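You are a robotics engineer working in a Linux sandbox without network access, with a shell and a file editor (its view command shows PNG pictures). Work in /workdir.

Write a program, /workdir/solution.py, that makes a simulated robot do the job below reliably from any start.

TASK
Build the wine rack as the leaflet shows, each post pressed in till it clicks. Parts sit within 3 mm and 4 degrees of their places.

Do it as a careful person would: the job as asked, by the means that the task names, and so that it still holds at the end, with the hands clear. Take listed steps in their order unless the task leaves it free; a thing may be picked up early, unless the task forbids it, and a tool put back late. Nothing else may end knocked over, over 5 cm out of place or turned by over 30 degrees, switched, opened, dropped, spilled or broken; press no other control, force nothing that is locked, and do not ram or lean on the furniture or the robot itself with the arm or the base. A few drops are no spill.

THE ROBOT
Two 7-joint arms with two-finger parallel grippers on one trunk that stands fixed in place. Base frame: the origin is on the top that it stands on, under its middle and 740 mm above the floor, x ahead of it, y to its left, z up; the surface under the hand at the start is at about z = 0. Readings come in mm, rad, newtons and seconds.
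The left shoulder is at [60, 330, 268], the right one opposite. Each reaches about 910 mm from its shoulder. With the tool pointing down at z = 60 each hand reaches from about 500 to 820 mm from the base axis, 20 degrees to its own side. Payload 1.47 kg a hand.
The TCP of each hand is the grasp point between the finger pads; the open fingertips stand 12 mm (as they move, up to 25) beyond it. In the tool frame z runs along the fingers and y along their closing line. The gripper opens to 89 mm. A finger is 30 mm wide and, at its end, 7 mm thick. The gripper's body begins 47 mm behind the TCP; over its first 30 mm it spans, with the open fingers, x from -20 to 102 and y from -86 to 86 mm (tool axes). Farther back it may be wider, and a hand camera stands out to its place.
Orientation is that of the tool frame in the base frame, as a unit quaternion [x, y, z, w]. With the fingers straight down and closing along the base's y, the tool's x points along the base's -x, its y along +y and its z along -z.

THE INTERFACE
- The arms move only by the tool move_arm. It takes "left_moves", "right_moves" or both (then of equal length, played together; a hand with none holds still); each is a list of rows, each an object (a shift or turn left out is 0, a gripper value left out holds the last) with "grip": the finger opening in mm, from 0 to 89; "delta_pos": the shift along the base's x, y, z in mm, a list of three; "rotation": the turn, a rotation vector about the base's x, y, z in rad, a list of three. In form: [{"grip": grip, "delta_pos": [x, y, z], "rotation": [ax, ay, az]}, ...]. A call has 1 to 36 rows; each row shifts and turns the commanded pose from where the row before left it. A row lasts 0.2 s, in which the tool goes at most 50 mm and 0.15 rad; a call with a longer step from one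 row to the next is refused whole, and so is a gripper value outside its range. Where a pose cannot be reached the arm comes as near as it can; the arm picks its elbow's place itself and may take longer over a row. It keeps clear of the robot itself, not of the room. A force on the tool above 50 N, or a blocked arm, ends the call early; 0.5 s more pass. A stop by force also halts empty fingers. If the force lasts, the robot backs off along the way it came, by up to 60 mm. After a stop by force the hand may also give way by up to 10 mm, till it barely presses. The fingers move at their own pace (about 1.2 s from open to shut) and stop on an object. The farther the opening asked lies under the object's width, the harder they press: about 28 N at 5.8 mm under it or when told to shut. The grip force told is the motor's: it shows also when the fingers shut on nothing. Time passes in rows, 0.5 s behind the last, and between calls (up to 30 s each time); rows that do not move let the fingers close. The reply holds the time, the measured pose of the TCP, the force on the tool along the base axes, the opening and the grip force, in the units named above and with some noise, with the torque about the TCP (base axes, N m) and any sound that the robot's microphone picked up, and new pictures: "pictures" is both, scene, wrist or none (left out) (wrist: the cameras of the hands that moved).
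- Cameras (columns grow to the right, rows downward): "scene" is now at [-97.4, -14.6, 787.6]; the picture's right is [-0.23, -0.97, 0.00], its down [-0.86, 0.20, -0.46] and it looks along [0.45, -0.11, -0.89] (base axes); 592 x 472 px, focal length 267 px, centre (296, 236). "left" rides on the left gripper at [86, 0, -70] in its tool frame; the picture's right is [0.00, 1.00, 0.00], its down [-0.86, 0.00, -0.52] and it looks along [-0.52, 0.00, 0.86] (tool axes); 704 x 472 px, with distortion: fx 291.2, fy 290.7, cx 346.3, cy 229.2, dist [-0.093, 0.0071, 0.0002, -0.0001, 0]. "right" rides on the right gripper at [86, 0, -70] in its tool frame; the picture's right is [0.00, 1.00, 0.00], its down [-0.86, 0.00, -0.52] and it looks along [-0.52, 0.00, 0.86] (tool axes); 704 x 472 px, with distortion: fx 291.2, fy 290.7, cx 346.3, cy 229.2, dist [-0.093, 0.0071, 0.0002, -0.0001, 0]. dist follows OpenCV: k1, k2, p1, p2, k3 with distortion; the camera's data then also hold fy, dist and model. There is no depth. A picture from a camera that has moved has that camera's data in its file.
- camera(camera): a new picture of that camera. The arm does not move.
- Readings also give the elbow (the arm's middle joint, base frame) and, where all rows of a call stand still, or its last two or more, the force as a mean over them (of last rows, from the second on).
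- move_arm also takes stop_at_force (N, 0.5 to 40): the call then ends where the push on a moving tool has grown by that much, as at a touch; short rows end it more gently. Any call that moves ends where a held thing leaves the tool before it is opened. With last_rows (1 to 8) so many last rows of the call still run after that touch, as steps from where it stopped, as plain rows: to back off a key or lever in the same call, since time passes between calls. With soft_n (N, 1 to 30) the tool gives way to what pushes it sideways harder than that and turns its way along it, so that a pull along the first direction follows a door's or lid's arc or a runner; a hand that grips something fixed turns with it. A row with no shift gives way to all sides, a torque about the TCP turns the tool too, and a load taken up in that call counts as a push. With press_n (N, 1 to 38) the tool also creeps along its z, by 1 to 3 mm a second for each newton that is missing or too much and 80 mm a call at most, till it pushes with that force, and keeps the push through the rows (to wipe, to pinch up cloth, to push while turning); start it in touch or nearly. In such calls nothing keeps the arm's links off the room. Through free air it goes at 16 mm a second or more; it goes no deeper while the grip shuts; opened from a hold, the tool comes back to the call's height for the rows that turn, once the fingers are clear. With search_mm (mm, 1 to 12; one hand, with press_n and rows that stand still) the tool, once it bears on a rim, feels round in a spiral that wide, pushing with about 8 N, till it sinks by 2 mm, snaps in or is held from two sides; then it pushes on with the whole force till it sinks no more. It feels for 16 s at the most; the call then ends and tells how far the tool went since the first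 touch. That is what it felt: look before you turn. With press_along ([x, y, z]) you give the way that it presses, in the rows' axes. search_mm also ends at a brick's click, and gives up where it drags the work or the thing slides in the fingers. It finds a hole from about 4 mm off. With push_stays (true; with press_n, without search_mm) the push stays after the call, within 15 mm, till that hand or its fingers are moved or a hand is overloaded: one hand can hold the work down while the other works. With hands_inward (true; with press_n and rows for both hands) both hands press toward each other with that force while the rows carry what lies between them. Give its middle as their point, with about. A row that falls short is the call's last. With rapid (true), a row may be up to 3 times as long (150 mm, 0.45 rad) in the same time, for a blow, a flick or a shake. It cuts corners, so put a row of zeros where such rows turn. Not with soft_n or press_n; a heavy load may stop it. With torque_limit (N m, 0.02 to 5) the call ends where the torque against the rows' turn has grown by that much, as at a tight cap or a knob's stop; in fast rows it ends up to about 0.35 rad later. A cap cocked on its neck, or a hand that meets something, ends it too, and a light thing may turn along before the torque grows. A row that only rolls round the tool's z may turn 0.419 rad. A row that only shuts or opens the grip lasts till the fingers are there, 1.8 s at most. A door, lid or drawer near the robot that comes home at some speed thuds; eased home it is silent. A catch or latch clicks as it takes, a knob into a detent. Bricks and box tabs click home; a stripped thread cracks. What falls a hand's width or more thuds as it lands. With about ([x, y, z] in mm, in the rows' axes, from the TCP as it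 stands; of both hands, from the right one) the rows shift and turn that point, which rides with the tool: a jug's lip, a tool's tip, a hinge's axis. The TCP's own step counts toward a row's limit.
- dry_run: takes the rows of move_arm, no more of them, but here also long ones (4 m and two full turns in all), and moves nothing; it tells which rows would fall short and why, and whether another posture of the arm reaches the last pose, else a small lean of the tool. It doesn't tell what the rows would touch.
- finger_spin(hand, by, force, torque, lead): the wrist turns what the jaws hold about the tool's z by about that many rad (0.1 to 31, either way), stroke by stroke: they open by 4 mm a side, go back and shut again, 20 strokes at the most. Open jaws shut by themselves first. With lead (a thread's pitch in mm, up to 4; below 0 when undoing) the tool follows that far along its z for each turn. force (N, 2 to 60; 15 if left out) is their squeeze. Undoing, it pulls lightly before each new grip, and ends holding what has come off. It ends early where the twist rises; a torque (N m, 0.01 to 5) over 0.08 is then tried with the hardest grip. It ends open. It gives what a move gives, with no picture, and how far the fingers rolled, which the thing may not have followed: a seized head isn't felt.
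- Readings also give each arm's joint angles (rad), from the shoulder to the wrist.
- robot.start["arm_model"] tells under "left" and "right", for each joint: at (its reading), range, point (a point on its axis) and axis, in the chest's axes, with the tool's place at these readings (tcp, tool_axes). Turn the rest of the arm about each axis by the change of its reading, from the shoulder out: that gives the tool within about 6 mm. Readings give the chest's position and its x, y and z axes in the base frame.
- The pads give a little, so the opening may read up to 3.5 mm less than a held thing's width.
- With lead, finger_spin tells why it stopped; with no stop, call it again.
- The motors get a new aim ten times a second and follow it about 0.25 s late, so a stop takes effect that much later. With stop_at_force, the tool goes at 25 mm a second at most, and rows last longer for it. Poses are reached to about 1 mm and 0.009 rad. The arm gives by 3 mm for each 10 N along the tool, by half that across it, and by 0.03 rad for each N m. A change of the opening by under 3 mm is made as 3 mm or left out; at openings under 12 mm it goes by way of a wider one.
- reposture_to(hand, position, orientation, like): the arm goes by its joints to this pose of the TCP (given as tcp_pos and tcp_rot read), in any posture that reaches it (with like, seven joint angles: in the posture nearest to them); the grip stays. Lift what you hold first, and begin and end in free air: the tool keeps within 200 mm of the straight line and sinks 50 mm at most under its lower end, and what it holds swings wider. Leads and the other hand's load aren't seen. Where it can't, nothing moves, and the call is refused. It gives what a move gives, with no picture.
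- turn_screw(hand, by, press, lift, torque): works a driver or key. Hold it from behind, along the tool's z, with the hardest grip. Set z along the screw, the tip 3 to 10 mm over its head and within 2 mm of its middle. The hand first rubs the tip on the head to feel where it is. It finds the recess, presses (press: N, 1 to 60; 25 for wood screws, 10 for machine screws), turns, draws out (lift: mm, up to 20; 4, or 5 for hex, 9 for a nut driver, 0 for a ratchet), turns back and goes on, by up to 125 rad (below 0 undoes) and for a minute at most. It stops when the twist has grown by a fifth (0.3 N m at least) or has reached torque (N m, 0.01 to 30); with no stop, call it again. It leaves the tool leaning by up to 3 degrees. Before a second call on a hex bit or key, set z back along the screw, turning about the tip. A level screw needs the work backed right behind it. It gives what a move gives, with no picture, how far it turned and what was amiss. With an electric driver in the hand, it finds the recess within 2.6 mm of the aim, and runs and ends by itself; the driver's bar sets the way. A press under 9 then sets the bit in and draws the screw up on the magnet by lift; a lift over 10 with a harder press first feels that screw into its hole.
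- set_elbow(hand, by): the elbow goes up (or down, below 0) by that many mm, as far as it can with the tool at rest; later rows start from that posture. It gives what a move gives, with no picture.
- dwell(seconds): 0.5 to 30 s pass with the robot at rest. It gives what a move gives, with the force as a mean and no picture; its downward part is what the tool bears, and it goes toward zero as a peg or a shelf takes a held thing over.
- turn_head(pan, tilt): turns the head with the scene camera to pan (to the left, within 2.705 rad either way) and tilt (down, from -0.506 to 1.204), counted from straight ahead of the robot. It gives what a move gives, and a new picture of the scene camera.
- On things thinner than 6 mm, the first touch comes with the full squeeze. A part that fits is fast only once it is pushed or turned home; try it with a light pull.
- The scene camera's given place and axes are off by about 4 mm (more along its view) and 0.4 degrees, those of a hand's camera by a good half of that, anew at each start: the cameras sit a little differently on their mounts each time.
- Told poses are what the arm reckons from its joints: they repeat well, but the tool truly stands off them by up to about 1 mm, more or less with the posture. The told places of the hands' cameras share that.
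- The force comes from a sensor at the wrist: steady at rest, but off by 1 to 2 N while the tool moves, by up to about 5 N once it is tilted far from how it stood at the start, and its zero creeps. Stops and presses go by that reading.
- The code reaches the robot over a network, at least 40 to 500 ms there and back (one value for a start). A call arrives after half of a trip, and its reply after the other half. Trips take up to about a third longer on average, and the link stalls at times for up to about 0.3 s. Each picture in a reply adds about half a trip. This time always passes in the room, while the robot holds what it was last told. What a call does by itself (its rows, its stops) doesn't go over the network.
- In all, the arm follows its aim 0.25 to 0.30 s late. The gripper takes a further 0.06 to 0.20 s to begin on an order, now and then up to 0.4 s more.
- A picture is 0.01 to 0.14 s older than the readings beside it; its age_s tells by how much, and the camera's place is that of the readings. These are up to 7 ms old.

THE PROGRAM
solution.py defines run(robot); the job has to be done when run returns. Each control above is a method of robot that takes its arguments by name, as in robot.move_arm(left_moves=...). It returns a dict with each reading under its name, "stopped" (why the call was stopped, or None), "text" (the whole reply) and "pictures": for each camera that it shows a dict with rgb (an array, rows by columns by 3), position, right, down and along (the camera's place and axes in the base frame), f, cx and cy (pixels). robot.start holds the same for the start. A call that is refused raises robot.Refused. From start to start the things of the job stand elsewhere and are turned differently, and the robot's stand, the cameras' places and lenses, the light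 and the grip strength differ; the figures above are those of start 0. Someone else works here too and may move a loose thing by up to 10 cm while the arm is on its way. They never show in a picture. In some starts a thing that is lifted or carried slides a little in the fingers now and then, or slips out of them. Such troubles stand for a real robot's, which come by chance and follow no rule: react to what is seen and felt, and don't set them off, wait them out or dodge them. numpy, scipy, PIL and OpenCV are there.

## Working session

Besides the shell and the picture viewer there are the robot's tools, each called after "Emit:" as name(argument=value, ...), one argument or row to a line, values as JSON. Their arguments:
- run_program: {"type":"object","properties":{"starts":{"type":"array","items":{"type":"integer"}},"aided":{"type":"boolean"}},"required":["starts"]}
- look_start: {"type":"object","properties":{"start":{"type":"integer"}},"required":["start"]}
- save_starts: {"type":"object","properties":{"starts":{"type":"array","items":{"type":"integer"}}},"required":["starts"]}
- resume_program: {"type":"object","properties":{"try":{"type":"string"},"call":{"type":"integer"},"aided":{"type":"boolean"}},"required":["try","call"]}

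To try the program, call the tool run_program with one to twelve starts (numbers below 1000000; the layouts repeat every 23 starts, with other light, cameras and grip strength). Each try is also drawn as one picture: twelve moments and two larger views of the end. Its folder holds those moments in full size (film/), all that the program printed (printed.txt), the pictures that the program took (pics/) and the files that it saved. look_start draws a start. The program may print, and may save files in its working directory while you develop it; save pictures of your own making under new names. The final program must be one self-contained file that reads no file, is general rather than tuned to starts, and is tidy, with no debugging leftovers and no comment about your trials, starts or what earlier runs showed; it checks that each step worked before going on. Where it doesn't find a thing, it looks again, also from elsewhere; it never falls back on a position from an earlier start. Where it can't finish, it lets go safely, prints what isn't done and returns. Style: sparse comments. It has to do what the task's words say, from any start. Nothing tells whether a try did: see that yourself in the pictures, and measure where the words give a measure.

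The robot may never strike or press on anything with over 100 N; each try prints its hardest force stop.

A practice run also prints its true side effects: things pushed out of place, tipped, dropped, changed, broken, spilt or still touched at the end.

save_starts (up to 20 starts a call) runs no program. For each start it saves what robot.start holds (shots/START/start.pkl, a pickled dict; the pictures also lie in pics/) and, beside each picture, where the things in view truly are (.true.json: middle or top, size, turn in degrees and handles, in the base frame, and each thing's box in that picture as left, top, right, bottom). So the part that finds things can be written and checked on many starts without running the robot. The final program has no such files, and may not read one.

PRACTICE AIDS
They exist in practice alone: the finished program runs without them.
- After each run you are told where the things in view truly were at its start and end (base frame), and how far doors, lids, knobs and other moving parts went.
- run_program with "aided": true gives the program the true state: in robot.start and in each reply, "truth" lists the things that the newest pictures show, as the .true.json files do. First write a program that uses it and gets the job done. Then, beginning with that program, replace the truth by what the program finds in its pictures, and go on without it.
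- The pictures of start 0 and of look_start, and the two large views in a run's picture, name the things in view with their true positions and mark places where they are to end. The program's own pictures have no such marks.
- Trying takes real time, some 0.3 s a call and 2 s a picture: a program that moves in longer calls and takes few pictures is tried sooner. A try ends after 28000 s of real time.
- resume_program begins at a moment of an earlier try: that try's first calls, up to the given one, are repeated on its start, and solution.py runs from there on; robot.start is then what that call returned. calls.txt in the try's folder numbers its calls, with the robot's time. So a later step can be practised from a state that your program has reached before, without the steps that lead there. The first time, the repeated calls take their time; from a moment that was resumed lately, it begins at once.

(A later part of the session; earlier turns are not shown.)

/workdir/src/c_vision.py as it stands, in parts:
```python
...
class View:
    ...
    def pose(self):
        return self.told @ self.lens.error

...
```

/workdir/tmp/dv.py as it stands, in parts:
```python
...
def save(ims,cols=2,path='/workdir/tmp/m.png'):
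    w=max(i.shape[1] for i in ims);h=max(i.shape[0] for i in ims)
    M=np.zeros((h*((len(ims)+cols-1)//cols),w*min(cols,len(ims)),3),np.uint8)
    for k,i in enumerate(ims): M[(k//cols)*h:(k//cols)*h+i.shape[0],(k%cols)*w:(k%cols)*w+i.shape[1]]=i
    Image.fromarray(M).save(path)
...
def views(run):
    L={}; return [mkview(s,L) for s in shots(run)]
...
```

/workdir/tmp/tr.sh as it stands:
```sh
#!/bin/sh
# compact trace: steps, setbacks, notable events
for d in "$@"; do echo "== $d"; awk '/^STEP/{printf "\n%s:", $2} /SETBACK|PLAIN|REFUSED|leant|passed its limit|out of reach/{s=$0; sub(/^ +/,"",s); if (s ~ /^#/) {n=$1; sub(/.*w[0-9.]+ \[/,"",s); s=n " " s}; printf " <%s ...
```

```bash
cd /workdir && cat src/i_build.py src/z_dev.py
```

```text
from h_plan import *  # DEV


# ---------------------------------------------------------------- building

FEET = {"post": [[0, 0, -POST_BODY / 2]], "top bar": [[-PEG_Y, 0, -2], [PEG_Y, 0, -2]],
        **{kind: [[-PEG_X, 0, -RAIL_HEIGHT / 2], [PEG_X, 0, -RAIL_HEIGHT / 2]] for kind in RAILS}}
HELD_FAST, HELD_LOOSELY = ([0.7, 0.4, 0.15], [0.002, 0.002, 0.003]), ([5, 0.4, 5], [0.006, 0.12, 0.006])
TOP_TIER = 13
SETTLED = stiffness([1, 1, 0.05], [5e-4, 5e-4, 0.01])


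def leaflet_steps():
    """Each part's kind and its pose on the base, in the order of building."""
    steps = []
    for tier in range(3):
        floor = 4 + tier * TIER
        steps += [(kind, frame([0, s * PEG_Y, floor + RAIL_HEIGHT / 2])) for s, kind in zip(SIGNS, RAILS)]
        if tier < 2:
            steps += [("post", frame([e * PEG_X, s * PEG_Y, floor + RAIL_HEIGHT + POST_BODY / 2])) for e in SIGNS for s in SIGNS]
    return steps + [("top bar", frame([e * PEG_X, 0, floor + RAIL_HEIGHT + 2]) @ turn(EZ, np.pi / 2)) for e in SIGNS]


def seated(kind, pose, seat):
    """Whether a part in this pose stands upright with its feet in their seats."""
    feet, seats = apply(pose, FEET[kind]), apply(seat, FEET[kind])
    off = min(feet - seats, feet[::-1] - seats, key=np.linalg.norm)
    return np.linalg.norm(off[:, :2], axis=1).max() < 4 and off[:, 2].max() < 5 and pose[2, 2] > math.cos(0.07)


class Builder(Planner):
    def __init__(self, robot):
        super().__init__(robot)
        self.steps, self.silent_posts = [("base", np.eye(4))] + leaflet_steps(), 0

    def bearers(self, number):
        """For each foot of a step's part: where it belongs on the base, and the step that put in what bears it."""
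        kind, place = self.steps[number]
        return [(foot, next(k for k in reversed(range(number)) if
                            (np.abs(apply(inverse(self.steps[k][1]), foot))[:2] < SHAPES[self.steps[k][0]].half[:2]).all()))
                for foot in apply(place, FEET[kind])]

    def seat(self, number):
        """Where a step's part comes to rest, given how the parts under it stand."""
        base, (kind, place) = self.rack[0].pose, self.steps[number]
        feet = np.array([apply(base, foot) for foot, _ in self.bearers(number)])
        found = np.array([apply(self.rack[k].pose @ inverse(self.steps[k][1]), foot) for foot, k in self.bearers(number)])
        angle = angle_about(EZ, feet[-1] - feet[0], found[-1] - found[0]) if len(feet) > 1 else 0.0
        share = 0.5 if kind in RAILS else 1.0  # a rail has play, so it is drawn toward its proper place
        return twisted(base @ place, share * np.r_[(found - feet).mean(0)[:2], 0, angle * EZ])

    def pick(self, part, hold):
        arm = hold.arm
        self.park(self.other(arm))
        self.grip(arm, hold.opening)
        self.travel(arm, hold.posture)
        grasp, out, start = inverse(part.pose) @ hold.tool, way_out(hold.tool), part.pose
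        above = max(highest(part.solids).max() + 10 - lowest(placed(hold.tool, gripper_solids(hold.opening))).min(), 20)
        for height in (HOVER, above):
            self.reach(arm, shifted(part.pose @ grasp, height * out), within=4)
            self.check_surroundings(part, self.look(arm))
            if np.linalg.norm(part.position - start[:3, 3]) > 25:
                raise Setback(f"the {part.kind} has moved")
        tool = part.pose @ grasp
        if elbow_room(tool[None], closing_hand(hold.grasp.width, hold.opening), self.obstacles(arm, [part]))[0] < 1:
            raise Setback(f"there is no room for the fingers at the {part.kind}")
        if gap_between(arm.aim, shifted(tool, above * out))[0] > 1.5:
            self.reach(arm, shifted(tool, above * out))
        if self.move(arm, tool, 10, stop_at_force=6):
            self.lose(part)
            raise Setback(f"the fingers met something at the {part.kind}")
        if gap_between(arm.pose, tool)[0] > 1.5:
            self.reach(arm, tool)
        self.close_on(arm, part, hold, tool)
        self.move(arm, shifted(tool, 20 * out), 8)
        self.move(arm, shifted(tool, HOVER * out), 25)
        self.see_in_hand(arm, self.look(arm))

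    def close_on(self, arm, part, hold, tool):
        self.grip(arm, 0)
        if not -4 < arm.opening - hold.grasp.width < 3:
            self.grip(arm, hold.opening)
            if not self.other(arm).held:
                self.lose(part)
            raise Setback(f"the fingers missed the {part.kind}")
        shift, spin = step_between(np.eye(4), inverse(tool) @ arm.pose)
        arm.take(part, hold.grasp._replace(pose=hold.grasp.pose @ frame(shift * [1, 0, 1]) @ turn(EY, spin[1])))

    def check_surroundings(self, part, view):
        for other in self.loose():
            close = clearance(other.solids[None], placed(view.tool, span((-40, 40), (-50, 50), (0, 140))[None]), 60)[0] < 60
            if (other is part or close) and not self.confirm(other, [view]):
                self.lose(other)
                raise Setback(f"a {other.kind} is not where it was")

    def see_in_hand(self, arm, view):
        """Finds how the held part sits in the fingers, in case it has slid."""
        part, screens, axes = arm.held, self.screens(arm.held), view.tool[:3, :3]

        def fitted(start, freedom, reach):
            return Fit(part.shape, view.tool @ start @ inverse(arm.grasp.pose), [view], screens, stiffness(*freedom, axes), reach)

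        fast = fitted(np.eye(4), HELD_FAST, (2.0, 1.2, 0.8))
        fits = [fitted(np.eye(4), HELD_LOOSELY, (5.0, 3.0, 1.5, 0.8))]
        if max(fast.support, fits[0].support) < 0.7:
            fits += [fitted(frame([x, 0, z]) @ turn(EY, angle), HELD_LOOSELY, (6.0, 3.0, 1.5, 0.8))
                     for x in (0, -10, 10) for z in (-9, 0, 9) for angle in (0, -0.12, 0.12, -0.3, 0.3)]
        slid = max(fits, key=lambda fit: fit.support)
        report("    in hand", show(inverse(view.tool) @ fast.pose @ arm.grasp.pose), fast.support, show(inverse(view.tool) @ slid.pose @ arm.grasp.pose), slid.support, slid.seen)  # DEV
        if slid.support > max(fast.support + 0.08, 0.4):
            report("    SLID")  # DEV
            arm.take(part, arm.grasp._replace(pose=inverse(slid.pose) @ view.tool))
        else:
            arm.take(part, arm.grasp, inverse(view.tool) @ fast.pose)

    def hand_over(self, giver, seat):
        part, taker = giver.held, self.other(giver)
        meeting = self.plan_meeting(giver, part, giver.grasp, seat)
        if not meeting:
            raise Setback(f"the {part.kind} can't be passed to the other hand")
        give, take = meeting
        self.travel(giver, give.posture)
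        self.reach(giver, give.tool, within=4)
        self.see_in_hand(giver, self.look(giver))
        self.grip(taker, take.opening)
        self.travel(taker, take.posture)
        tool = part.pose @ take.grasp.pose
        self.reach(taker, tool @ frame(-50 * EZ), within=2)
        if self.move(taker, tool, 10, stop_at_force=6):
            raise Setback("the hands met")
        self.close_on(taker, part, take, tool)
        giver.held = None
        self.grip(giver, give.opening)
        self.move(giver, giver.aim @ frame(-70 * EZ), 20)
        self.park(giver)
        self.see_in_hand(taker, self.look(taker))

    def take_aim(self, arm, number):
        """Looks at the held part and at what is to bear it."""
        view = self.look(arm)
        self.see_in_hand(arm, view)
        if not self.follow_rack([view]):
            self.rack_in_doubt = True
            raise Setback("the rack is not where it was")
        for k in {k for _, k in self.bearers(number)} - {0}:
            bearer = self.rack[k]
            fit = Fit(bearer.shape, bearer.pose, [view], self.screens(bearer), SETTLED, (2.0, 1.0))
            report("    bearer", k, fit.pose[:3, 3] - bearer.position, fit.support, fit.seen)  # DEV
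            if fit.seen > 25 and fit.support > LIKELY:
                bearer.pose = fit.pose

    def put_in(self, hold, number):
        """Lowers the held part into its seat and lets go."""
        arm, part = hold.arm, hold.arm.held
        twist = inverse(self.seat(number)) @ hold.tool @ inverse(arm.grasp.pose)

        def tool(height):
            return shifted(self.seat(number) @ twist @ inverse(arm.in_hand), height * EZ)

        def height():
            return arm.pose[2, 3] - tool(0)[2, 3]

        def note(word):  # DEV
            report("    " + word, show(inverse(tool(0)) @ arm.pose), arm.force, self.sounds, self.text[:1] if "since" in str(self.text) else "")  # DEV

        self.travel(arm, hold.posture)
        for above in (60, PEG_LENGTH + 9):
            self.reach(arm, tool(above), within=4)
            self.take_aim(arm, number)
        self.reach(arm, tool(PEG_LENGTH + 3))
        self.move(arm, tool(-14), 3, stop_at_force=12)
        note("down")  # DEV
        if 3.5 < height() < PEG_LENGTH + 3:
            self.rows(arm, [{}] * 3, press_n=14, search_mm=3, press_along=[0, 0, -1])
            note("search")  # DEV
        if not -10 < height() < 6:
            arm.shun(hold.posture)
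            raise Setback(f"the {part.kind} didn't go in")
        if part.kind not in RAILS:
            self.bear_down(arm, (20, 26))
            note("pressed")  # DEV
        part.pose = self.seat(number)
        self.let_go(arm, hold.opening)

    def bear_down(self, arm, forces):
        """Pushes straight down from a touch, with each of these forces in turn till something clicks."""
        touch, asked = arm.pose, 0.0
        for force in forces:
            if not self.clicked():
                asked += force - (arm.force[2] if asked else 0)
                self.move(arm, twisted(touch, arm.give(-asked * EZ)), 2)
                report("      bear", force, asked, np.concatenate(step_between(touch, arm.pose)), arm.force, self.sounds)  # DEV
        if asked:
            self.move(arm, arm.pose, 10)

    def let_go(self, arm, opening):
        arm.held = None
        self.grip(arm, opening)
        self.move(arm, shifted(arm.pose, 90 * way_out(arm.pose)), 30)

    def set_down(self, arm):
        """Puts what the hand holds on a free spot of the table."""
        part, (low, high) = arm.held, self.table[:, 1]
        axes = [frame(spot, rot) for spot in lattice(np.arange(220, 520, 45), np.arange(low + 140, high - 140, 45), [0])
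                for rot in attitudes(8, (0, 90) if part.kind == "post" else (0,))]
        poses = np.array([pose for axis in axes for pose in resting_poses(part.kind, axis)])
        poses = poses[(poses @ arm.grasp.pose)[:, 2, 2] < -0.4]
        room = clearance(placed(poses, part.shape.solids), np.concatenate([self.solids(), self.scenery]), 60)
        merit = room - np.linalg.norm(poses[:, :3, 3] - part.position, axis=1) / 30
        holds = (self.hold(arm, part.kind, pose, arm.grasp) for pose in poses[np.argsort(-merit)[:min(60, (room > 8).sum())]])
        hold = next(filter(None, holds), None)
        if not hold:
            raise Setback(f"there is no place to put the {part.kind} down")
        self.travel(arm, hold.posture)
        self.reach(arm, shifted(hold.tool, 15 * EZ), within=3)
        self.move(arm, shifted(hold.tool, -20 * EZ), 3, stop_at_force=4)
        part.prior = LOOSE
        self.let_go(arm, hold.opening)

    def press_on(self, part, foot, forces):
        """Presses with shut fingertips on the top of the part, over one of its feet."""
        spot = frame([foot[0], foot[1], part.shape.half[2]])
        for pitch in (0, 0.25, -0.25):
            grasp = Grasp(turn(EY, pitch) @ DOWNWARD @ frame(-fingertip(0) * EZ), 0, 0)
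            holds = [self.hold(arm, "post", part.pose @ spot, grasp, [part]) for arm in self.arms]
            hold = min(filter(None, holds), key=lambda hold: hold.cost + 5 * hold.arm.is_parked(), default=None)
            if hold:
                break
        else:
            raise Setback(f"the top of the {part.kind} is out of reach")
        arm = hold.arm
        self.park(self.other(arm))
        self.travel(arm, hold.posture)
        self.grip(arm, 0)
        self.reach(arm, shifted(hold.tool, 18 * EZ))
        touched = self.move(arm, shifted(hold.tool, -10 * EZ), 3, stop_at_force=4)
        report("    thumb", show(inverse(hold.tool) @ arm.pose), arm.force, self.sounds)  # DEV
        if touched:
            self.bear_down(arm, forces)
        self.move(arm, shifted(hold.tool, 70 * EZ), 30)
        self.grip(arm, 44)
        if not touched:
            self.lose(part)
            raise Setback(f"the {part.kind} is not where it was put")

    def sits(self, part, number):
        """Looks whether the part is in its seat, from more sides if one look leaves a doubt."""
        views = [self.look(min(self.arms, key=Arm.is_parked))]
        for last in (False, True):
            self.follow_rack(views)
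            seat, screens = self.seat(number), self.screens(part)
            snug = Fit(part.shape, seat, views, screens, SETTLED, (2.0, 1.0))
            free = Fit(part.shape, seat, views, screens, stiffness(4, 0.05))
            report("    sits", show(inverse(self.rack[0].pose @ self.steps[number][1]) @ free.pose), free.support, snug.support, free.seen)  # DEV
            if snug.support > max(free.support - 0.05, CERTAIN) or free.support > CERTAIN and seated(part.kind, free.pose, seat):
                part.pose = snug.pose
                return True
            views += [] if last else self.views_round(seat[:3, 3])
        return False

    def fetch(self, kind, parts, seat):
        choice = self.plan_fetch(parts, seat)
        if not choice:
            raise Setback(f"no {kind} can be reached")
        part, hold = choice
        report("  pick", hold.arm.name, show(part.pose), "grasp", show(hold.grasp.pose @ DOWNWARD), hold.opening, hold.cost)  # DEV
        self.grudges.update({part: 1, (part, hold.arm): 0.5, (part, hold.arm, id(hold.grasp)): 1.5})
        self.sounds = []
        self.pick(part, hold)
        return hold.arm

    def bring(self, parts, number):
        """Gets one of these parts into the step's seat, going on with the one in hand if there is one."""
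        kind = self.steps[number][0]
        arm = self.busy_arm() or self.fetch(kind, parts, self.seat(number))
        part, hold = arm.held, self.seat_hold(arm, kind, self.seat(number), arm.grasp)
        if not hold:
            self.hand_over(arm, self.seat(number))
            arm = self.other(arm)
            hold = self.seat_hold(arm, kind, self.seat(number), arm.grasp)
        if not hold:
            raise Setback(f"the {kind} can't be seated as it is held")
        self.park(self.other(arm))
        self.put_in(hold, number)
        if not (kind == "post" and self.clicked() or self.sits(part, number)):
            self.lose(part)
            raise Setback(f"the {kind} doesn't sit")
        return part

    def clicked(self):
        return "snap" in self.sounds

    def add(self, number):
        kind = self.steps[number][0]
        parts = [part for part in self.loose() if part.kind == kind and self.suits(part, number)]
        there = [part for part in parts if seated(kind, part.pose, self.seat(number))]
        part = there[0] if there else self.bring(parts, number)
        if kind == "top bar":
            for foot in FEET[kind]:
                self.press_on(part, foot, (20,))
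        if kind != "post" or self.fasten(part, number):
            self.rack[number] = part

    def fasten(self, post, number):
        """Presses a post till it clicks; False if its rail proves to be the one without catches."""
        rail = self.rack[self.bearers(number)[0][1]]
        for _ in range(2):
            if not self.clicked():
                self.press_on(post, FEET["post"][0], (26, 34, 39, 43))
        if self.clicked():
            rail.catches = True
        elif rail.catches or any(other.kind == rail.kind and other.catches is False for other in self.parts):
            self.silent_posts += 1
        else:
            report("PLAIN", rail.kind)  # DEV
            rail.catches = False
        return rail.catches is not False

    def suits(self, part, number):
        return part.catches is not False or number >= TOP_TIER

    def next_step(self):
        """The first step still to do, passing over the posts of a rail that has to come off again."""
        return next(number for number in range(1, len(self.steps)) if number not in self.rack
                    and all(k in self.rack and self.suits(self.rack[k], k) for _, k in self.bearers(number)))

    def advance(self):
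        """Takes the next step. A rail in which no post clicks is rid of its post, put aside and kept for the top."""
        self.search()
        if not self.rack:
            raise Setback("the base is not to be seen")
        for number, part in list(self.rack.items()):
            load = np.concatenate([NO_SOLIDS] + [other.solids for other in self.loose()])
            if not self.suits(part, number) and not self.busy_arm() and clearance(part.solids[None], load)[0] > 3:
                del self.rack[number]
        number = self.next_step()
        report("STEP", number, self.steps[number][0], "call", CALLS[0])  # DEV
        spares = [part for part in self.loose() if self.on_rack(part) and not self.suits(part, number)]
        arm = self.busy_arm()
        if arm and not self.suits(arm.held, number):
            self.set_down(arm)
        elif spares and not arm:
            self.set_down(self.fetch(spares[0].kind, spares[:1], spares[0].pose))
        else:
            self.add(number)

    def withdraw(self):
        for arm in self.arms:
            if arm.pose[2, 3] < 340:
                self.move(arm, shifted(arm.pose, min(80, 380 - arm.pose[2, 3]) * way_out(arm.pose)), 25)

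    def persist(self, action, attempts=8):
        """Tries an action till it works; a part that keeps failing is put down to be taken afresh."""
        for attempt in range(attempts):
            try:
                if attempt:
                    self.withdraw()
                if attempt in (3, 6) and self.busy_arm():
                    self.set_down(self.busy_arm())
                action()
                return None
            except (Setback, self.robot.Refused) as setback:
                report("SETBACK", setback)  # DEV
                trouble = setback
        return trouble

    def clear_away(self):
        for arm in self.arms:
            if arm.held:
                self.set_down(arm)
        for arm in sorted(self.arms, key=Arm.is_parked):
            self.park(arm)

    def build(self):
        trouble = self.persist(self.survey, attempts=3)
        while not trouble and len(self.rack) < len(self.steps):
            trouble = self.persist(self.advance)
        if trouble:
            left = collections.Counter(kind for number, (kind, _) in enumerate(self.steps) if number and number not in self.rack)
            print(f"Not done, as {trouble}. Still to be put in:", ", ".join(f"{n} x {kind}" for kind, n in left.items()))
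            self.withdraw()
        if self.persist(self.clear_away, attempts=3):
            print("Not done: the hands could not be taken back to their rest.")
        elif self.silent_posts:
            print(f"Not done: {self.silent_posts} of the posts stand in their holes but did not click.")
        elif not trouble:
            print("The wine rack is built.")


def run(robot):
    Builder(robot).build()
import pickle, time  # DEV
np.set_printoptions(precision=2, suppress=True, linewidth=200)  # DEV
SHOTS, CALLS, T0, TRACE = [], [0], time.time(), open("trace.txt", "w")  # DEV


def trace(control, arguments, reply):  # DEV
    CALLS[0] += 1  # DEV
    h = arguments.get("hand") or ("left" if "left_moves" in arguments else "right")  # DEV
    rows = arguments.get(h + "_moves", [])  # DEV
    opts = {k: v for k, v in arguments.items() if k not in ("hand", "position", "orientation", "like", "left_moves", "right_moves")}  # DEV
    extra = [l for l in reply["text"].split("\n") if not l.startswith(("left_", "right_", "chest", "head", "clock", "left joints", "right joints"))]  # DEV
    what = "rep dq %.2f" % np.abs(np.array(arguments["like"]) - reply[h + "_joint angles"]).max() if "like" in arguments else "%d rows %s %s" % (len(rows), np.round(np.sum([r.get("delta_pos", [0, 0, 0]) for r in rows], 0), 1), rows[0].get("grip", "") if rows else "")  # DEV
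    TRACE.write("   #%d t=%.0f/%.0f %s %s %s -> %s F%s w%.1f %s" % (CALLS[0], reply["clock"], time.time() - T0, h, what, opts or "", reply[h + "_tcp_pos"], reply[h + "_force"], reply[h + "_gripper_width"], extra or "") + "\n"); TRACE.flush()  # DEV


def keep_picture(rig, arm, picture, view):  # DEV
    CALLS[0] += 1  # DEV
    meta = {k: v for k, v in picture.items() if k != "rgb"}  # DEV
    view.number = CALLS[0]  # DEV
    SHOTS.append(dict(n=CALLS[0], hand=arm.name, meta=meta, pose=arm.pose, opening=arm.opening, blockers=view.blockers, error=arm.lens.error, parts=[(p.kind, p.pose, p is arm.held) for p in rig.parts]))  # DEV
    pickle.dump(SHOTS, open("shots.pkl", "wb"))  # DEV


def show(T):  # DEV
    return np.r_[T[:3, 3], np.degrees(Rotation.from_matrix(T[:3, :3]).as_euler("ZYX"))]  # DEV


def report(*words):  # DEV
    TRACE.write(" ".join(str(round(w, 2) if isinstance(w, float) else w) for w in words) + "\n"); TRACE.flush()  # DEV
```

```bash
cd /workdir && ls runs | tail -12; sh tmp/tr.sh 020_start51 020_start59 020_start64 020_start58 020_start60 020_start47 020_start48 020_start53; ls runs/020_start60; grep -n "PLAIN" -A200 runs/020_start60/trace.txt | grep -v "^[0-9]*-   #" | tail -80
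```

```text
019_start0
019_start16
019_start4
019_start9
020_start47
020_start48
020_start51
020_start53
020_start58
020_start59
020_start60
020_start64
== 020_start51
 | 1: r slid | 2: r slid search | 3: r slid rack(-2,1,-0.0°) | 4: r slid search | 5: r slid search | 6: r slid | 7: l search rack(1,3,0.9°) | 8: l | 9: l thumb thumb <PLAIN neck rail> | 10: l | 7: l | 7: l | 9: l | 11: l | 12: l | 13: r | 14: r slid search <SETBACK the bottle rail didn't go in> | 14: slid search | 15: l slid thumb thumb | 16: r slid search thumb thumb
== 020_start59
 | 1: r | 2: r | 3: r thumb thumb <PLAIN neck rail> | 4: l | 1: l | 1: l | 3: l | 5: l | 6: l | 7: l | 8: l | 9: r | 10: r slid | 11: r | 12: l | 13: l | 14: r | 15: r thumb thumb | 16: l search thumb thumb
== 020_start64
 | 1: r search rack(-2,-4,-0.9°) | 2: r | 3: r search rack(-2,-2,-1.1°) thumb thumb <PLAIN neck rail> | 4: r | 1: l | 1: l | 3: r | 5: r | 6: r search | 7: r search | 8: r | 9: r | 10: l | 11: l | 12: l | 13: l | 14: r search | 15: r slid search <SETBACK the top bar didn't go in> | 15: slid search <SETBACK the top bar didn't go in> | 15: slid thumb thumb | 16: r thumb thumb
== 020_start58
 | 1: r slid | 2: r slid | 3: l search | 4: l slid | 5: l slid | 6: r slid | 7: r slid | 8: r <SETBACK a bottle rail is not where it was> | 8: r slid slid slid <SETBACK the right arm fell short> | 8: slid | 9: r | 10: r thumb thumb <PLAIN bottle rail> | 11: r slid | 8: l slid | 8: r <SETBACK the bottle rail slipped out of the right hand> | 8: r | 10: l slid | 12: r | 13: r slid | 14: r | 15: r slid thumb thumb | 16: r slid search thumb thumb
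== 020_start60
 | 1: r <SETBACK the neck rail slipped out of the right hand> | 1: l <SETBACK a neck rail is not where it was> | 1: l slid search rack(-4,2,0.5°) | 2: l slid search | 3: l slid | 4: l | 5: l | 6: l | 7: l search | 8: l search | 9: l slid slid | 10: l slid thumb thumb <PLAIN bottle rail> | 11: l slid | 8: l slid <REFUSED [ 296.2   376.48  151.08   14.53   -8.64 -178.9 ] [-1.53 -0.71> | 8: <SETBACK no bottle rail can be reached> | 8: <SETBACK no bottle rail can be reached> | 8: <SETBACK no bottle rail can be reached> | 8: <SETBACK no bottle rail can be reached> | 8: <SETBACK no bottle rail can be reached> | 8: <SETBACK no bottle rail can be reached> | 8: <SETBACK no bottle rail can be reached> | 8: <SETBACK no bottle rail can be reached>
== 020_start47
 | 1: r | 2: r | 3: l | 4: l | 5: l | 6: l slid | 7: l | 8: l <SETBACK a bottle rail is not where it was> | 8: r | 9: r | 10: r | 11: r | 12: l | 13: l | 14: l | 15: l slid search <SETBACK the top bar didn't go in> | 15: slid search <SETBACK the top bar didn't go in> | 15: slid search <SETBACK the top bar didn't go in> <REFUSED [ 483.83 -220.23  252.65  117.2    54.89  167.57] [ 0.95  0.47> <REFUSED [ 483.83 -220.23  252.65  117.2    54.89  167.57] [ 0.95  0.47> <REFUSED [ 477.26 -173.39  186.8   151.83   44.28 -177.08] [ 0.93  0.59> <REFUSED [ 540.14 -183.43  337.76  105.06   60.84  155.  ] [ 0.92  0.34> <REFUSED [ 494.09 -219.73  264.07  100.84   54.3   157.58] [ 1.    0.42> <REFUSED [ 495.32 -217.08  275.08  104.52   55.74  159.2 ] [ 0.93  0.41> <SETBACK the left arm found no free way> | 15: slid thumb thumb | 16: r thumb thumb
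== 020_start48
 | 1: r slid | 2: r slid search | 3: r slid | 4: r slid search | 5: r slid | 6: r slid slid | 7: r slid search | 8: r slid | 9: l slid | 10: l | 11: l | 12: l search | 13: l | 14: r search | 15: l <SETBACK a top bar is not where it was> | 15: l <SETBACK the top bar slipped out of the left hand> | 15: l <SETBACK the top bar slipped out of the right hand> | 15: r slid search <SETBACK the top bar didn't go in> | 15: slid search thumb thumb | 16: l <SETBACK a top bar is not where it was> | 16: r thumb thumb
== 020_start53
 | 1: r search rack(-6,-5,0.2°) | 2: r | 3: r slid | 4: r search | 5: r search | 6: l | 7: l | 8: l slid | 9: l | 10: r | 11: l slid | 12: l | 13: l | 14: r | 15: r slid search <SETBACK the top bar didn't go in> | 15: slid thumb thumb | 16: l thumb thumb
calls.txt
film
film.png
pics
printed.txt
shots.pkl
solution.py
trace.txt
482:PLAIN bottle rail
483-STEP 11 post call 329
484-  pick left [276.19  -1.33 193.03  93.38   0.01  -0.05] grasp [ 0.  0. 20.  0. -0.  0.] 44.0 0.15
488-    confirm post [276.13  -1.29 193.03  77.73   0.01  -0.05] [-0.05  0.04  0.  ] 0.85 0.75 101.0
490-    confirm post [275.73  -1.98 193.03  76.75   0.02  -0.05] [-0.4  -0.69  0.  ] 0.84 0.84 100.0
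495-    in hand [-0.36  0.63 -0.1   0.    0.04  0.13] 0.7 [ 0.17  0.65 -0.8  -0.    0.2   0.47] 0.81 76.0
496-    SLID
499-    in hand [-0.08 -0.02 -0.02  0.    0.03  0.01] 0.77 [-0.3  -0.01  0.06 -0.    0.28  0.04] 0.78 75.0
500-    rack [-0.68  0.44  0.  ] 0.13 0.86 674.0
501-    bearer 7 [-0.03  0.11  0.  ] 0.98 67.0
503-    in hand [-0.04 -0.02  0.01  0.    0.02  0.02] 0.79 [-0.79 -0.01  0.49 -0.    0.58  0.07] 0.78 79.0
504-    rack [ 0.3  -0.21  0.01] -0.01 0.84 644.5
505-    bearer 7 [0.04 0.11 0.  ] 0.93 59.0
508-    down [-0.28  0.41 -1.    0.17  0.2   0.05] [-0.1  0.9 -0.8] ['snap'] 
509-    pressed [-0.28  0.41 -1.    0.17  0.2   0.05] [-0.1  0.9 -0.8] ['snap'] 
512-STEP 8 bottle rail call 349
513-  pick left [269.14 108.26 142.06  93.78   0.01  -0.05] grasp [ 0.  0. 13.  0. -0.  0.] 44.0 0.26
517-    confirm bottle rail [269.29 108.35 142.07  93.82   0.01  -0.05] [0.15 0.08 0.  ] 0.77 0.77 182.5
519-    confirm bottle rail [269.18 108.27 142.07  93.8    0.01  -0.05] [-0.11 -0.07  0.01] 0.9 0.9 163.0
524-    in hand [-0.2   0.48 -0.24 -0.    0.07  0.  ] 0.81 [-0.05  0.48 -0.84  0.01  0.1   0.08] 0.9 80.0
525-    SLID
527-   REFUSED [ 296.2   376.48  151.08   14.53   -8.64 -178.9 ] [-1.53 -0.71  0.93  2.64 -2.39 -0.96  2.26] [-0.41 -0.66  0.5   2.56 -1.16  0.14  2.32] it found no way there; nothing moved
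534-STEP 8 bottle rail call 367
535-SETBACK no bottle rail can be reached
537-STEP 8 bottle rail call 368
538-SETBACK no bottle rail can be reached
540-STEP 8 bottle rail call 369
541-SETBACK no bottle rail can be reached
543-STEP 8 bottle rail call 370
544-SETBACK no bottle rail can be reached
545-STEP 8 bottle rail call 370
546-SETBACK no bottle rail can be reached
547-STEP 8 bottle rail call 370
548-SETBACK no bottle rail can be reached
549-STEP 8 bottle rail call 370
550-SETBACK no bottle rail can be reached
551-STEP 8 bottle rail call 370
552-SETBACK no bottle rail can be reached
```

```bash
cd /workdir && cat tmp/p1.py tmp/fake.py tmp/dv.py; grep -v "^   #" runs/020_start60/trace.txt | head -60
```

```text
from fake import *
import g_lookout,h_plan,i_build; from i_build import *
for m in (g_lookout,h_plan,i_build): m.report=c_search.report; m.show=show; m.CALLS=[0]
def world(s):
    B=Builder(Fake(s)); B.parts=truth(s); s%=23
    for p in B.parts:
        if p.kind=='top bar' and p.tilt==90: p.pose=p.pose@frame([0,0,0])
    if s==12: B.parts.append(Part('top bar',frame([144,-484,16])@turn(EZ,1.3)@turn(EX,np.pi)))
    B.rack={0:p for p in B.parts if p.kind=="base"}; B.scenery=span((730,1500),(-1500,1500),(0,330))[None]
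    return B
def sim(s,verbose=True):
    B=world(s); out=[]; t0=time.time()
    for a in B.arms: B.park(a)
    for n in range(1,17):
        kind=B.steps[n][0]; t=time.time(); c=B.plan_fetch([p for p in B.loose() if p.kind==kind],B.seat(n))
        if not c: out.append('NONE '+kind+str([show(p.pose) for p in B.loose() if p.kind==kind])); break
        part,h=c; a=h.arm; g=show(h.grasp.pose@DOWNWARD); tp=time.time()-t
        try:
            B.park(B.other(a)); B.grip(a,h.opening); B.travel(a,h.posture); B.move(a,h.tool); B.grip(a,0)
            a.held,a.grasp,a.in_hand=part,h.grasp,inverse(h.grasp.pose); B.move(a,shifted(h.tool,HOVER*way_out(h.tool)))
            put=B.seat_hold(a,kind,B.seat(n),a.grasp); rel=''
            if not put:
                gv,tk=B.plan_meeting(a,part,a.grasp,B.seat(n)); b=tk.arm
                B.travel(a,gv.posture); B.move(a,gv.tool); B.grip(b,44); B.travel(b,tk.posture); B.move(b,tk.tool)
                a.held=None; b.held,b.grasp,b.in_hand=part,tk.grasp,inverse(tk.grasp.pose); B.move(a,a.pose@frame(-70*EZ)); B.park(a); a=b
                put=B.seat_hold(a,kind,B.seat(n),a.grasp); rel=' RELAY %s %s'%(np.round(gv.tool[:3,3]),np.round(show(tk.grasp.pose@DOWNWARD)))
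            B.travel(a,put.posture); B.move(a,put.tool); a.held=None; part.pose=B.seat(n); B.rack[n]=part; B.grip(a,44); B.move(a,shifted(put.tool,90*EZ))
        except Exception as e:
            import traceback; out.append('FAIL %s %r'%(kind,e)); break
        out.append('%s%s(%.0f,%.0f°,o%.0f c%.1f/%.1f %.0fs)%s'%(kind[0],h.arm.name[0].upper(),g[0] if kind!='post' else g[2],g[4],h.opening,h.cost,put.cost,tp,rel))
    print(s,'cpu %.0f robot %.0f'%(time.time()-t0,B.robot.t),' '.join(out),flush=True)
if __name__=='__main__':
    for s in map(int,sys.argv[1:]): sim(s)
from dv import *
from f_rig import *
import f_rig
f_rig.trace=lambda *a:None; f_rig.keep_picture=lambda *a:None
class Fake:
    class Refused(Exception): pass
    def __init__(s,n):
        s.start=pickle.load(open(f'/workdir/shots/{n%23}/start.pkl','rb')); s.state=dict(s.start); s.t=0; s.n=0
        chest=frame(s.start['chest position'],np.array(s.start['chest axes']).T)
        s.K={h:Kinematics(s.start['arm_model'][h],chest) for h in HANDS}; s.state['stopped']=None
    def put(s,h,q):
        T=s.K[h].forward(q); s.state.update({h+'_joint angles':list(q),h+'_tcp_pos':list(T[:3,3]),h+'_tcp_rot':list(Rotation.from_matrix(T[:3,:3]).as_quat()),'text':''}); s.n+=1; return dict(s.state)
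    def reposture_to(s,hand,position,orientation,like):
        s.t+=.8+1.2*np.abs(np.array(like)-s.state[hand+'_joint angles']).max(); return s.put(hand,np.array(like))
    def move_arm(s,left_moves=None,right_moves=None,**kw):
        h='left' if left_moves else 'right'; q=np.array(s.state[h+'_joint angles']); T=s.K[h].forward(q); P=[]
        for r in left_moves or right_moves:
            T=frame(T[:3,3]+r.get('delta_pos',[0,0,0]),rotvec(r.get('rotation',[0,0,0]))@T[:3,:3]); P.append(T)
            if 'grip' in r: s.state[h+'_gripper_width']=max(r['grip'],22)
        s.t+=.5+.2*len(P); q0=q; path=s.K[h].follow(q,P); q=path[-1]; assert np.isfinite(q).all() and s.K[h].slack(q)>0, (h,q0,path,show(P[0]),show(P[-1]))
        return s.put(h,q)
import sys; sys.path.insert(0,'/workdir/src')
from c_search import *
import c_search
import pickle,json,time
from PIL import Image
np.set_printoptions(precision=2,suppress=True,linewidth=160)
def tcp(r,h): return frame(r[h+'_tcp_pos'],Rotation.from_quat(r[h+'_tcp_rot']).as_matrix())
def truth(s):
    th={}
    for c in ['scene','left','right']:
        for t in json.load(open(f'/workdir/shots/{s%23}/pics/000_{c}.true.json'))['things']: th[(t['name'],tuple(t['centre']))]=t
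    parts=[]
    for t in th.values():
        k={'wine rack base':'base','rack post':'post'}.get(t['name'],t['name']); yaw=np.radians(t['yaw'])
        R=rotvec(EZ*yaw)
        if k=='top bar': R=R@rotvec(EZ*np.pi/2)@rotvec(EX*np.radians(t['tilt']))
        p=Part(k,frame(t['centre'],R)); p.tilt=t['tilt']
        if k!='post': parts.append(p)
    ps=np.array([t['centre'] for t in th.values() if t['name']=='rack post']); x0=ps[:,0].min()
    for y,yaw in ((ps[:,1].max(),0),(ps[:,1].min(),np.pi)):
        parts.append(Part('holder',frame([x0+97.5,y,9],rotvec(EZ*yaw))))
        for i in range(4): parts.append(Part('post',frame([x0+65*i,y,51])))
    return parts
def besides(parts):
    return lambda p: np.concatenate([NO_SOLIDS]+[grown(o.solids,-.5) for o in parts if o is not p])
def draw(view,parts,k=2,rot=True,crop=None,others=None):
    im=cv2.resize(np.clip(view.image,0,255).astype(np.uint8),None,fx=k,fy=k,interpolation=cv2.INTER_CUBIC)
    for p in parts:
        m=Matches(view,p.shape,p.pose,besides(others or parts)(p),1.0)
        if not len(m.points): continue
        r=m.linearise(p.pose)[0]
        for u,e,w in zip(view.project(apply(p.pose,m.points)),r,m.weights):
            c=(0,255,0) if (abs(e)<.6 and w>.1) else (0,100,255) if (abs(e)<1.2 and w>.1) else (255,0,0)
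            x,y=np.round((u+.5)*k-.5).astype(int); im[y:y+1+(k>2),x:x+1+(k>2)]=c
            if k<=2: cv2.circle(im,(int(x),int(y)),1,c,-1)
    if rot: im=im[::-1,::-1]
    if crop: im=im[crop[1]*k:crop[3]*k,crop[0]*k:crop[2]*k]
    return np.ascontiguousarray(im)
def save(ims,cols=2,path='/workdir/tmp/m.png'):
    w=max(i.shape[1] for i in ims);h=max(i.shape[0] for i in ims)
    M=np.zeros((h*((len(ims)+cols-1)//cols),w*min(cols,len(ims)),3),np.uint8)
    for k,i in enumerate(ims): M[(k//cols)*h:(k//cols)*h+i.shape[0],(k%cols)*w:(k%cols)*w+i.shape[1]]=i
    Image.fromarray(M).save(path)
def show(T): return np.r_[T[:3,3],np.degrees(Rotation.from_matrix(T[:3,:3]).as_euler('ZYX'))]
import glob,os
def shots(run):
    d='/workdir/runs/'+run; S=pickle.load(open(d+'/shots.pkl','rb'))
    P=[p for p in sorted(glob.glob(d+'/pics/*.png'),key=lambda p:int(os.path.basename(p).split('_')[0])) if not os.path.basename(p).startswith('000') and 'scene' not in p]
    for s,p in zip(S,P): s['path']=p
    return S
def mkview(s,lenses):
    v=View(dict(s['meta'],rgb=np.array(Image.open(s['path']).convert('RGB'))),lenses.setdefault(s['hand'],Lens()),s['pose'],s['opening']); v.blockers=s['blockers']; v.hand=s['hand']; v.shot=s
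    return v
def views(run):
    L={}; return [mkview(s,L) for s in shots(run)]
VERB=[True]
c_search.show=show; c_search.report=lambda *a:VERB[0] and print(*[round(x,2) if isinstance(x,float) else x for x in a])
   leaflet [562.88 -95.38   0.     0.4    0.     0.  ] 0.72
   identify base [339.74 108.2   15.    93.89   0.     0.  ] [339.41 107.5   17.99  93.73  -0.     0.  ] [0.55] [0.55] 5 1.0
   identify holder [ 344.14 -290.21   15.      0.68    0.      0.  ] [ 344.86 -261.47    9.   -179.84    0.     -0.  ] [0.47 0.63] [0.47 0.63] 5 0.64
   identify holder [341.85 511.94  15.    -0.45   0.     0.  ] [341.44 485.09   8.99   0.17   0.    -0.  ] [0.52 0.49] [0.49 0.52] 5 0.64
   identify neck rail [339.84 640.11  15.     5.17   0.     0.  ] [339.9  638.82  17.98   4.55  -0.     0.  ] [0.73 0.66 0.47 0.31] [0.47 0.66 0.73] 4 0.99
   identify neck rail [269.83 341.88  15.    23.46   0.     0.  ] [269.79 344.78  18.    22.92   0.    -0.  ] [0.63 0.56 0.32 0.37] [0.37 0.55 0.63] 5 0.97
   identify neck rail [140.02  79.99  15.    84.91   0.     0.  ] [139.25  79.9   17.99  84.66  -0.    -0.  ] [0.68 0.62 0.36 0.32] [0.4  0.62 0.68] 4 0.99
   identify bottle rail [ 522.81 -190.07   15.     88.93    0.      0.  ] [ 520.67 -187.19   17.99   89.51   -0.      0.  ] [0.51 0.48 0.31 0.35] [0.37 0.48 0.51] 5 0.88
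   identify bottle rail [334.99 -62.71  15.     1.64   0.     0.  ] [336.72 -64.    18.     1.2   -0.     0.  ] [0.61 0.49 0.34 0.35] [0.35 0.49 0.61] 5 0.96
   identify bottle rail [  88.67 -167.83   15.     27.82    0.      0.  ] [  90.71 -165.22   18.01   27.3    -0.     -0.  ] [0.55 0.49 0.38 0.37] [0.39 0.49 0.55] 3 0.85
   identify top bar [ 361.45 -433.     10.    135.01    0.      0.  ] [ 362.67 -434.07   11.05  138.59   -0.04  177.88] [0.29 0.67 0.46 0.48] [0.48 0.48 0.67] 5 0.98
   identify top bar [341.02 545.33  25.    -0.01   0.     0.  ] [342.66 544.63  17.8    0.19   0.03  -0.05] [0.84 0.3  0.6  0.6 ] [0.59 0.59 0.84] 5 0.96
   identify base [339.74 108.2   15.    93.89   0.     0.  ] [339.77 108.1   18.    93.36  -0.     0.  ] [0.79] [0.79] 5 0.99
   identify neck rail [339.84 640.11  15.     5.17   0.     0.  ] [341.48 640.74  18.01   4.34  -0.     0.  ] [0.95 0.85 0.35 0.32] [0.44 0.85 0.95] 4 0.99
   identify neck rail [269.83 341.88  15.    23.46   0.     0.  ] [269.22 344.61  17.99  22.74  -0.     0.  ] [0.88 0.76 0.32 0.37] [0.38 0.76 0.88] 5 0.98
   identify neck rail [140.02  79.99  15.    84.91   0.     0.  ] [138.78  80.52  18.    84.67  -0.    -0.  ] [0.84 0.74 0.36 0.33] [0.4  0.74 0.84] 3 0.99
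   identify bottle rail [ 522.81 -190.07   15.     88.93    0.      0.  ] [ 520.86 -190.69   18.     89.08    0.     -0.  ] [0.82 0.68 0.31 0.45] [0.45 0.69 0.82] 5 0.96
   identify bottle rail [334.99 -62.71  15.     1.64   0.     0.  ] [336.37 -64.98  17.99   1.06   0.     0.  ] [0.88 0.66 0.31 0.29] [0.35 0.66 0.88] 5 0.98
   identify bottle rail [  88.67 -167.83   15.     27.82    0.      0.  ] [  89.15 -167.53   18.01   26.89   -0.      0.  ] [0.83 0.7  0.33 0.3 ] [0.33 0.7  0.83] 3 0.97
   identify top bar [ 361.45 -433.     10.    135.01    0.      0.  ] [ 360.42 -435.79   15.87  138.03    0.07  179.99] [0.54 0.79 0.52 0.53] [0.52 0.7  0.79] 5 0.98
   identify top bar [341.02 545.33  25.    -0.01   0.     0.  ] [342.98 545.55  19.72  -0.    -0.1   -0.06] [0.89 0.24 0.59 0.59] [0.59 0.59 0.9 ] 5 0.97
STEP 1 neck rail call 39
  pick right [138.82  80.55  18.01  84.74  -0.    -0.  ] grasp [ 0.  0. 20.  0. -0.  0.] 44.0 2.2
    confirm neck rail [137.31  82.33  18.01  84.33  -0.    -0.  ] [-1.51  1.77  0.  ] 0.79 0.79 173.0
    confirm neck rail [137.06  83.48  18.01  84.32  -0.    -0.  ] [-0.25  1.15  0.  ] 0.78 0.78 146.0
SETBACK the neck rail slipped out of the right hand
    rack [-0.47  0.   -0.01] 0.02 0.87 707.0
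    confirm neck rail [269.25 344.18  17.98  22.75  -0.     0.  ] [-0.01 -0.4  -0.  ] 0.93 0.93 858.0
    confirm bottle rail [336.07 -65.02  17.98   1.15   0.    -0.  ] [-0.18 -0.07 -0.01] 0.93 0.93 970.0
   identify neck rail [139.87  77.6   13.13  81.85   2.08   1.91] [139.26  78.43  17.98  81.8    0.     0.  ] [0.93 0.82 0.49 0.35 0.95 0.35 0.44 0.44 0.83 0.44 0.51 0.43] [0.82 0.95 0.93] 4 1.0
STEP 1 neck rail call 64
  pick left [139.26  78.43  17.98  81.8    0.     0.  ] grasp [ 0.  0. 13.  0. -0.  0.] 44.0 2.88
    confirm neck rail [139.47  78.11  17.98  81.72   0.    -0.  ] [ 0.21 -0.32  0.  ] 0.96 0.96 174.5
    confirm neck rail [138.31  61.39  17.98  83.11   0.    -0.  ] [ -1.16 -16.72   0.  ] 0.01 0.01 127.0
SETBACK a neck rail is not where it was
    rack [ 0.01  0.01 -0.  ] 0.02 0.86 678.0
    confirm bottle rail [335.99 -64.8   17.98   1.25   0.    -0.  ] [-0.08  0.23 -0.  ] 0.92 0.92 809.5
   identify neck rail [201.47 124.27  34.26  82.72  -1.49  -2.38] [199.61 126.28  18.    82.68  -0.     0.  ] [0.84 0.77 0.28 0.4  0.88 0.36 0.39 0.3  0.58 0.41 0.36 0.39] [0.77 0.84 0.84] 4 0.99
STEP 1 neck rail call 84
  pick left [199.61 126.28  18.    82.68  -0.     0.  ] grasp [ 0.  0. 20.  0. -0.  0.] 44.0 2.6
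    confirm neck rail [199.75 126.    18.    82.63   0.     0.  ] [ 0.14 -0.28  0.  ] 0.96 0.96 182.0
    confirm neck rail [200.03 125.5   18.    82.65   0.     0.  ] [ 0.28 -0.49  0.  ] 0.94 0.94 147.0
    in hand [-0.18  0.34 -0.24  0.02 -0.06  0.  ] 0.86 [ 0.65  0.35 -1.05  0.02  0.14  0.  ] 0.95 71.0
    SLID
    in hand [ 0.03  0.02  0.02 -0.02  0.02  0.  ] 0.94 [ 0.03  0.02  0.   -0.02  0.   -0.01] 0.94 72.0
    rack [ 0.34  0.11 -0.  ] -0.04 0.87 87.5
    in hand [ 0.08  0.02  0.01 -0.02  0.01 -0.  ] 0.95 [ 0.09  0.02 -0.02 -0.02 -0.02 -0.  ] 0.95 72.0
    rack [-0.14 -0.02 -0.  ] 0.01 0.87 87.0
    down [ -0.05   0.51 -13.36   0.03   0.24  -0.  ] [-0.4  0.8 -1. ] [] 
    search [ 6.66 -4.2   1.43 -0.78 -0.   -0.07] [-1.3  1.2  8.2] [] ['the left tool went since the first touch: [-5.0, 6.6, -2.5]']
    rack [-4.05  1.52 -0.  ] 0.47 0.51 103.5
    sits [ 3.72  0.12  0.62  0.18 -0.09 -0.04] 0.97 0.74 171.0
STEP 2 bottle rail call 106
  pick left [335.99 -64.8   17.98   1.25   0.    -0.  ] grasp [ 0.  0. 13.  0. -0.  0.] 44.0 1.46
    confirm bottle rail [335.92 -65.07  17.98   1.15   0.    -0.  ] [-0.08 -0.27  0.  ] 0.98 0.98 174.5
    confirm bottle rail [335.42 -65.35  17.99   1.14   0.01  -0.  ] [-0.49 -0.28  0.01] 0.92 0.92 163.0
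    in hand [ 0.33  0.42 -0.33  0.04  0.06  0.01] 0.82 [ 0.54  0.42 -0.98  0.04  0.17 -0.02] 0.98 80.0
    SLID
    in hand [-0.01  0.01 -0.03 -0.01  0.01  0.01] 0.9 [ 0.01  0.02 -0.05 -0.01  0.03  0.05] 0.9 80.0
    rack [0.49 0.7  0.01] -0.02 0.84 236.0
```

View /workdir/runs/020_start60/film.png

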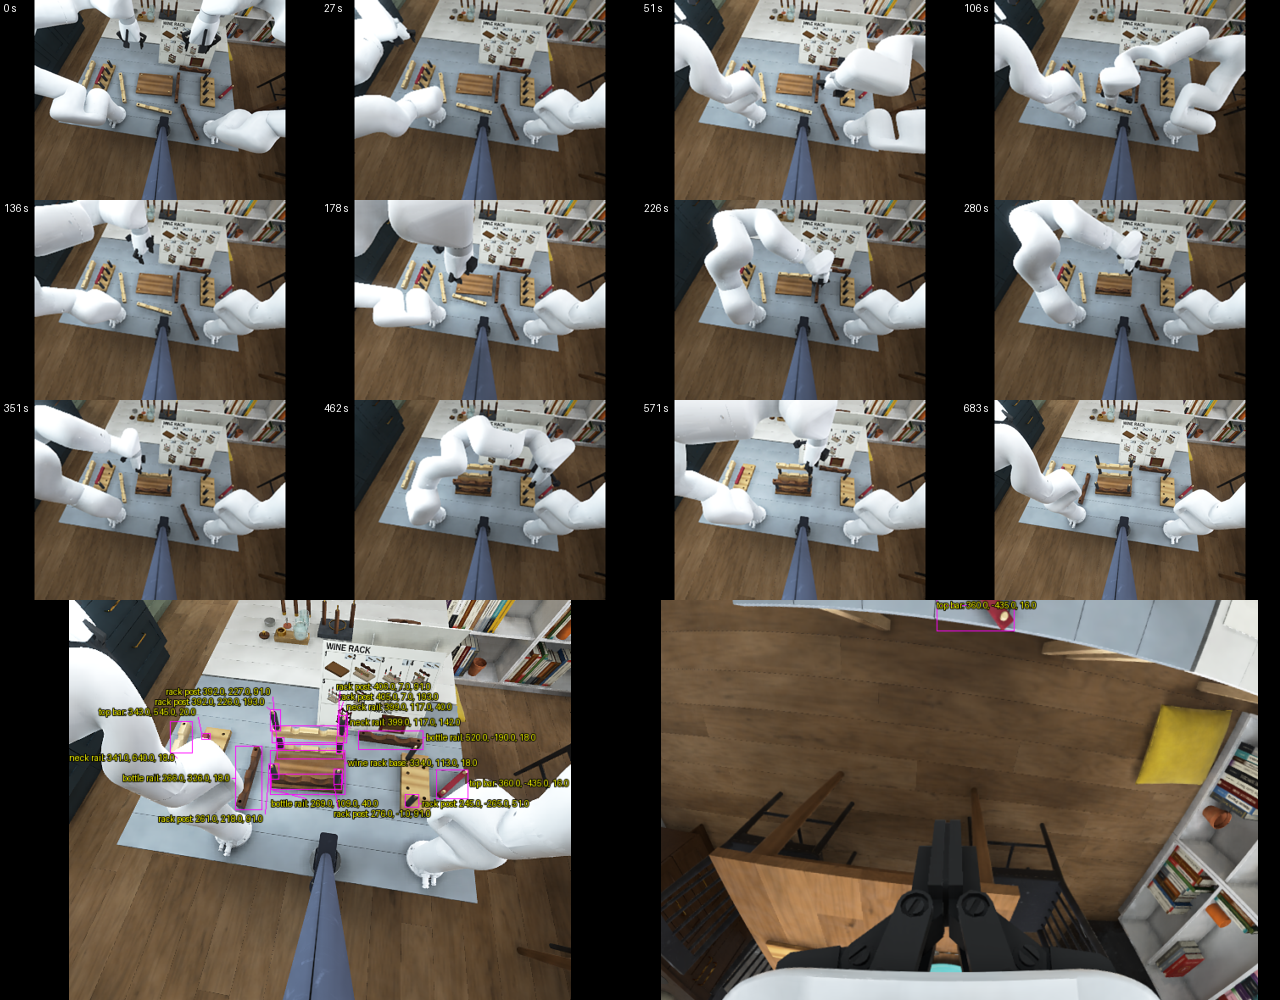

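```bash
cd /workdir/tmp && cat vs.py; cat > l1.py <<'E'
from dv import *
V=views('020_start60')[:12]
ims=[np.clip(v.image,0,255).astype(np.uint8)[::-1,::-1] for v in V]
for v,i in zip(V,range(12)): print(i,v.hand,v.pose[:3,3],v.pose[:3,2])
save([cv2.resize(np.ascontiguousarray(i),None,fx=.6,fy=.6) for i in ims],4)
E
python l1.py
```

```text
from dv import *
def shotview(run,n):
    S=shots(run); s=min(S,key=lambda s:abs(s['n']-n)); v=mkview(s,{}); v.lens.error=s['error']; return v,s
if __name__=='__main__':
    run=sys.argv[1]; ims=[]; k=float(os.environ.get('K',1))
    for n in sys.argv[2:]:
        v,s=shotview(run,int(n)); P=[Part(k_,p) for k_,p,h in s['parts']]; print(s['n'],s['path'],show(s['pose']))
        im=draw(v,P,k=2,rot=False) if not os.environ.get('RAW') else cv2.resize(np.array(Image.open(s['path']).convert('RGB')),None,fx=2,fy=2,interpolation=cv2.INTER_CUBIC)
        ims.append(cv2.resize(im,None,fx=k/2,fy=k/2,interpolation=cv2.INTER_AREA))
    save(ims,2 if k<=1.2 else 1)
0 left [330.7 150.3 400. ] [ 0.   -0.24 -0.97]
1 left [240.3 110.1 399.5] [-0.24 -0.   -0.97]
2 left [470.2 199.1 399.3] [-0.1  0.  -1. ]
3 left [430.5 538.8 400. ] [-0.08 -0.05 -1.  ]
4 left [301.4 659.1 399.2] [ 0.   -0.14 -0.99]
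5 left [130.3 599.2 399.3] [-0.19 -0.   -0.98]
6 right [ 329.  -149.6  399.2] [ 0.    0.24 -0.97]
7 right [ 240.2 -110.9  399. ] [-0.24 -0.   -0.97]
8 right [ 470.2 -201.1  399.2] [-0.1  0.  -1. ]
9 right [ 430.1 -540.5  398.9] [-0.08  0.05 -1.  ]
10 right [ 300.1 -659.5  399. ] [-0.    0.15 -0.99]
11 right [ 130.3 -601.4  399.2] [-0.19  0.   -0.98]
```

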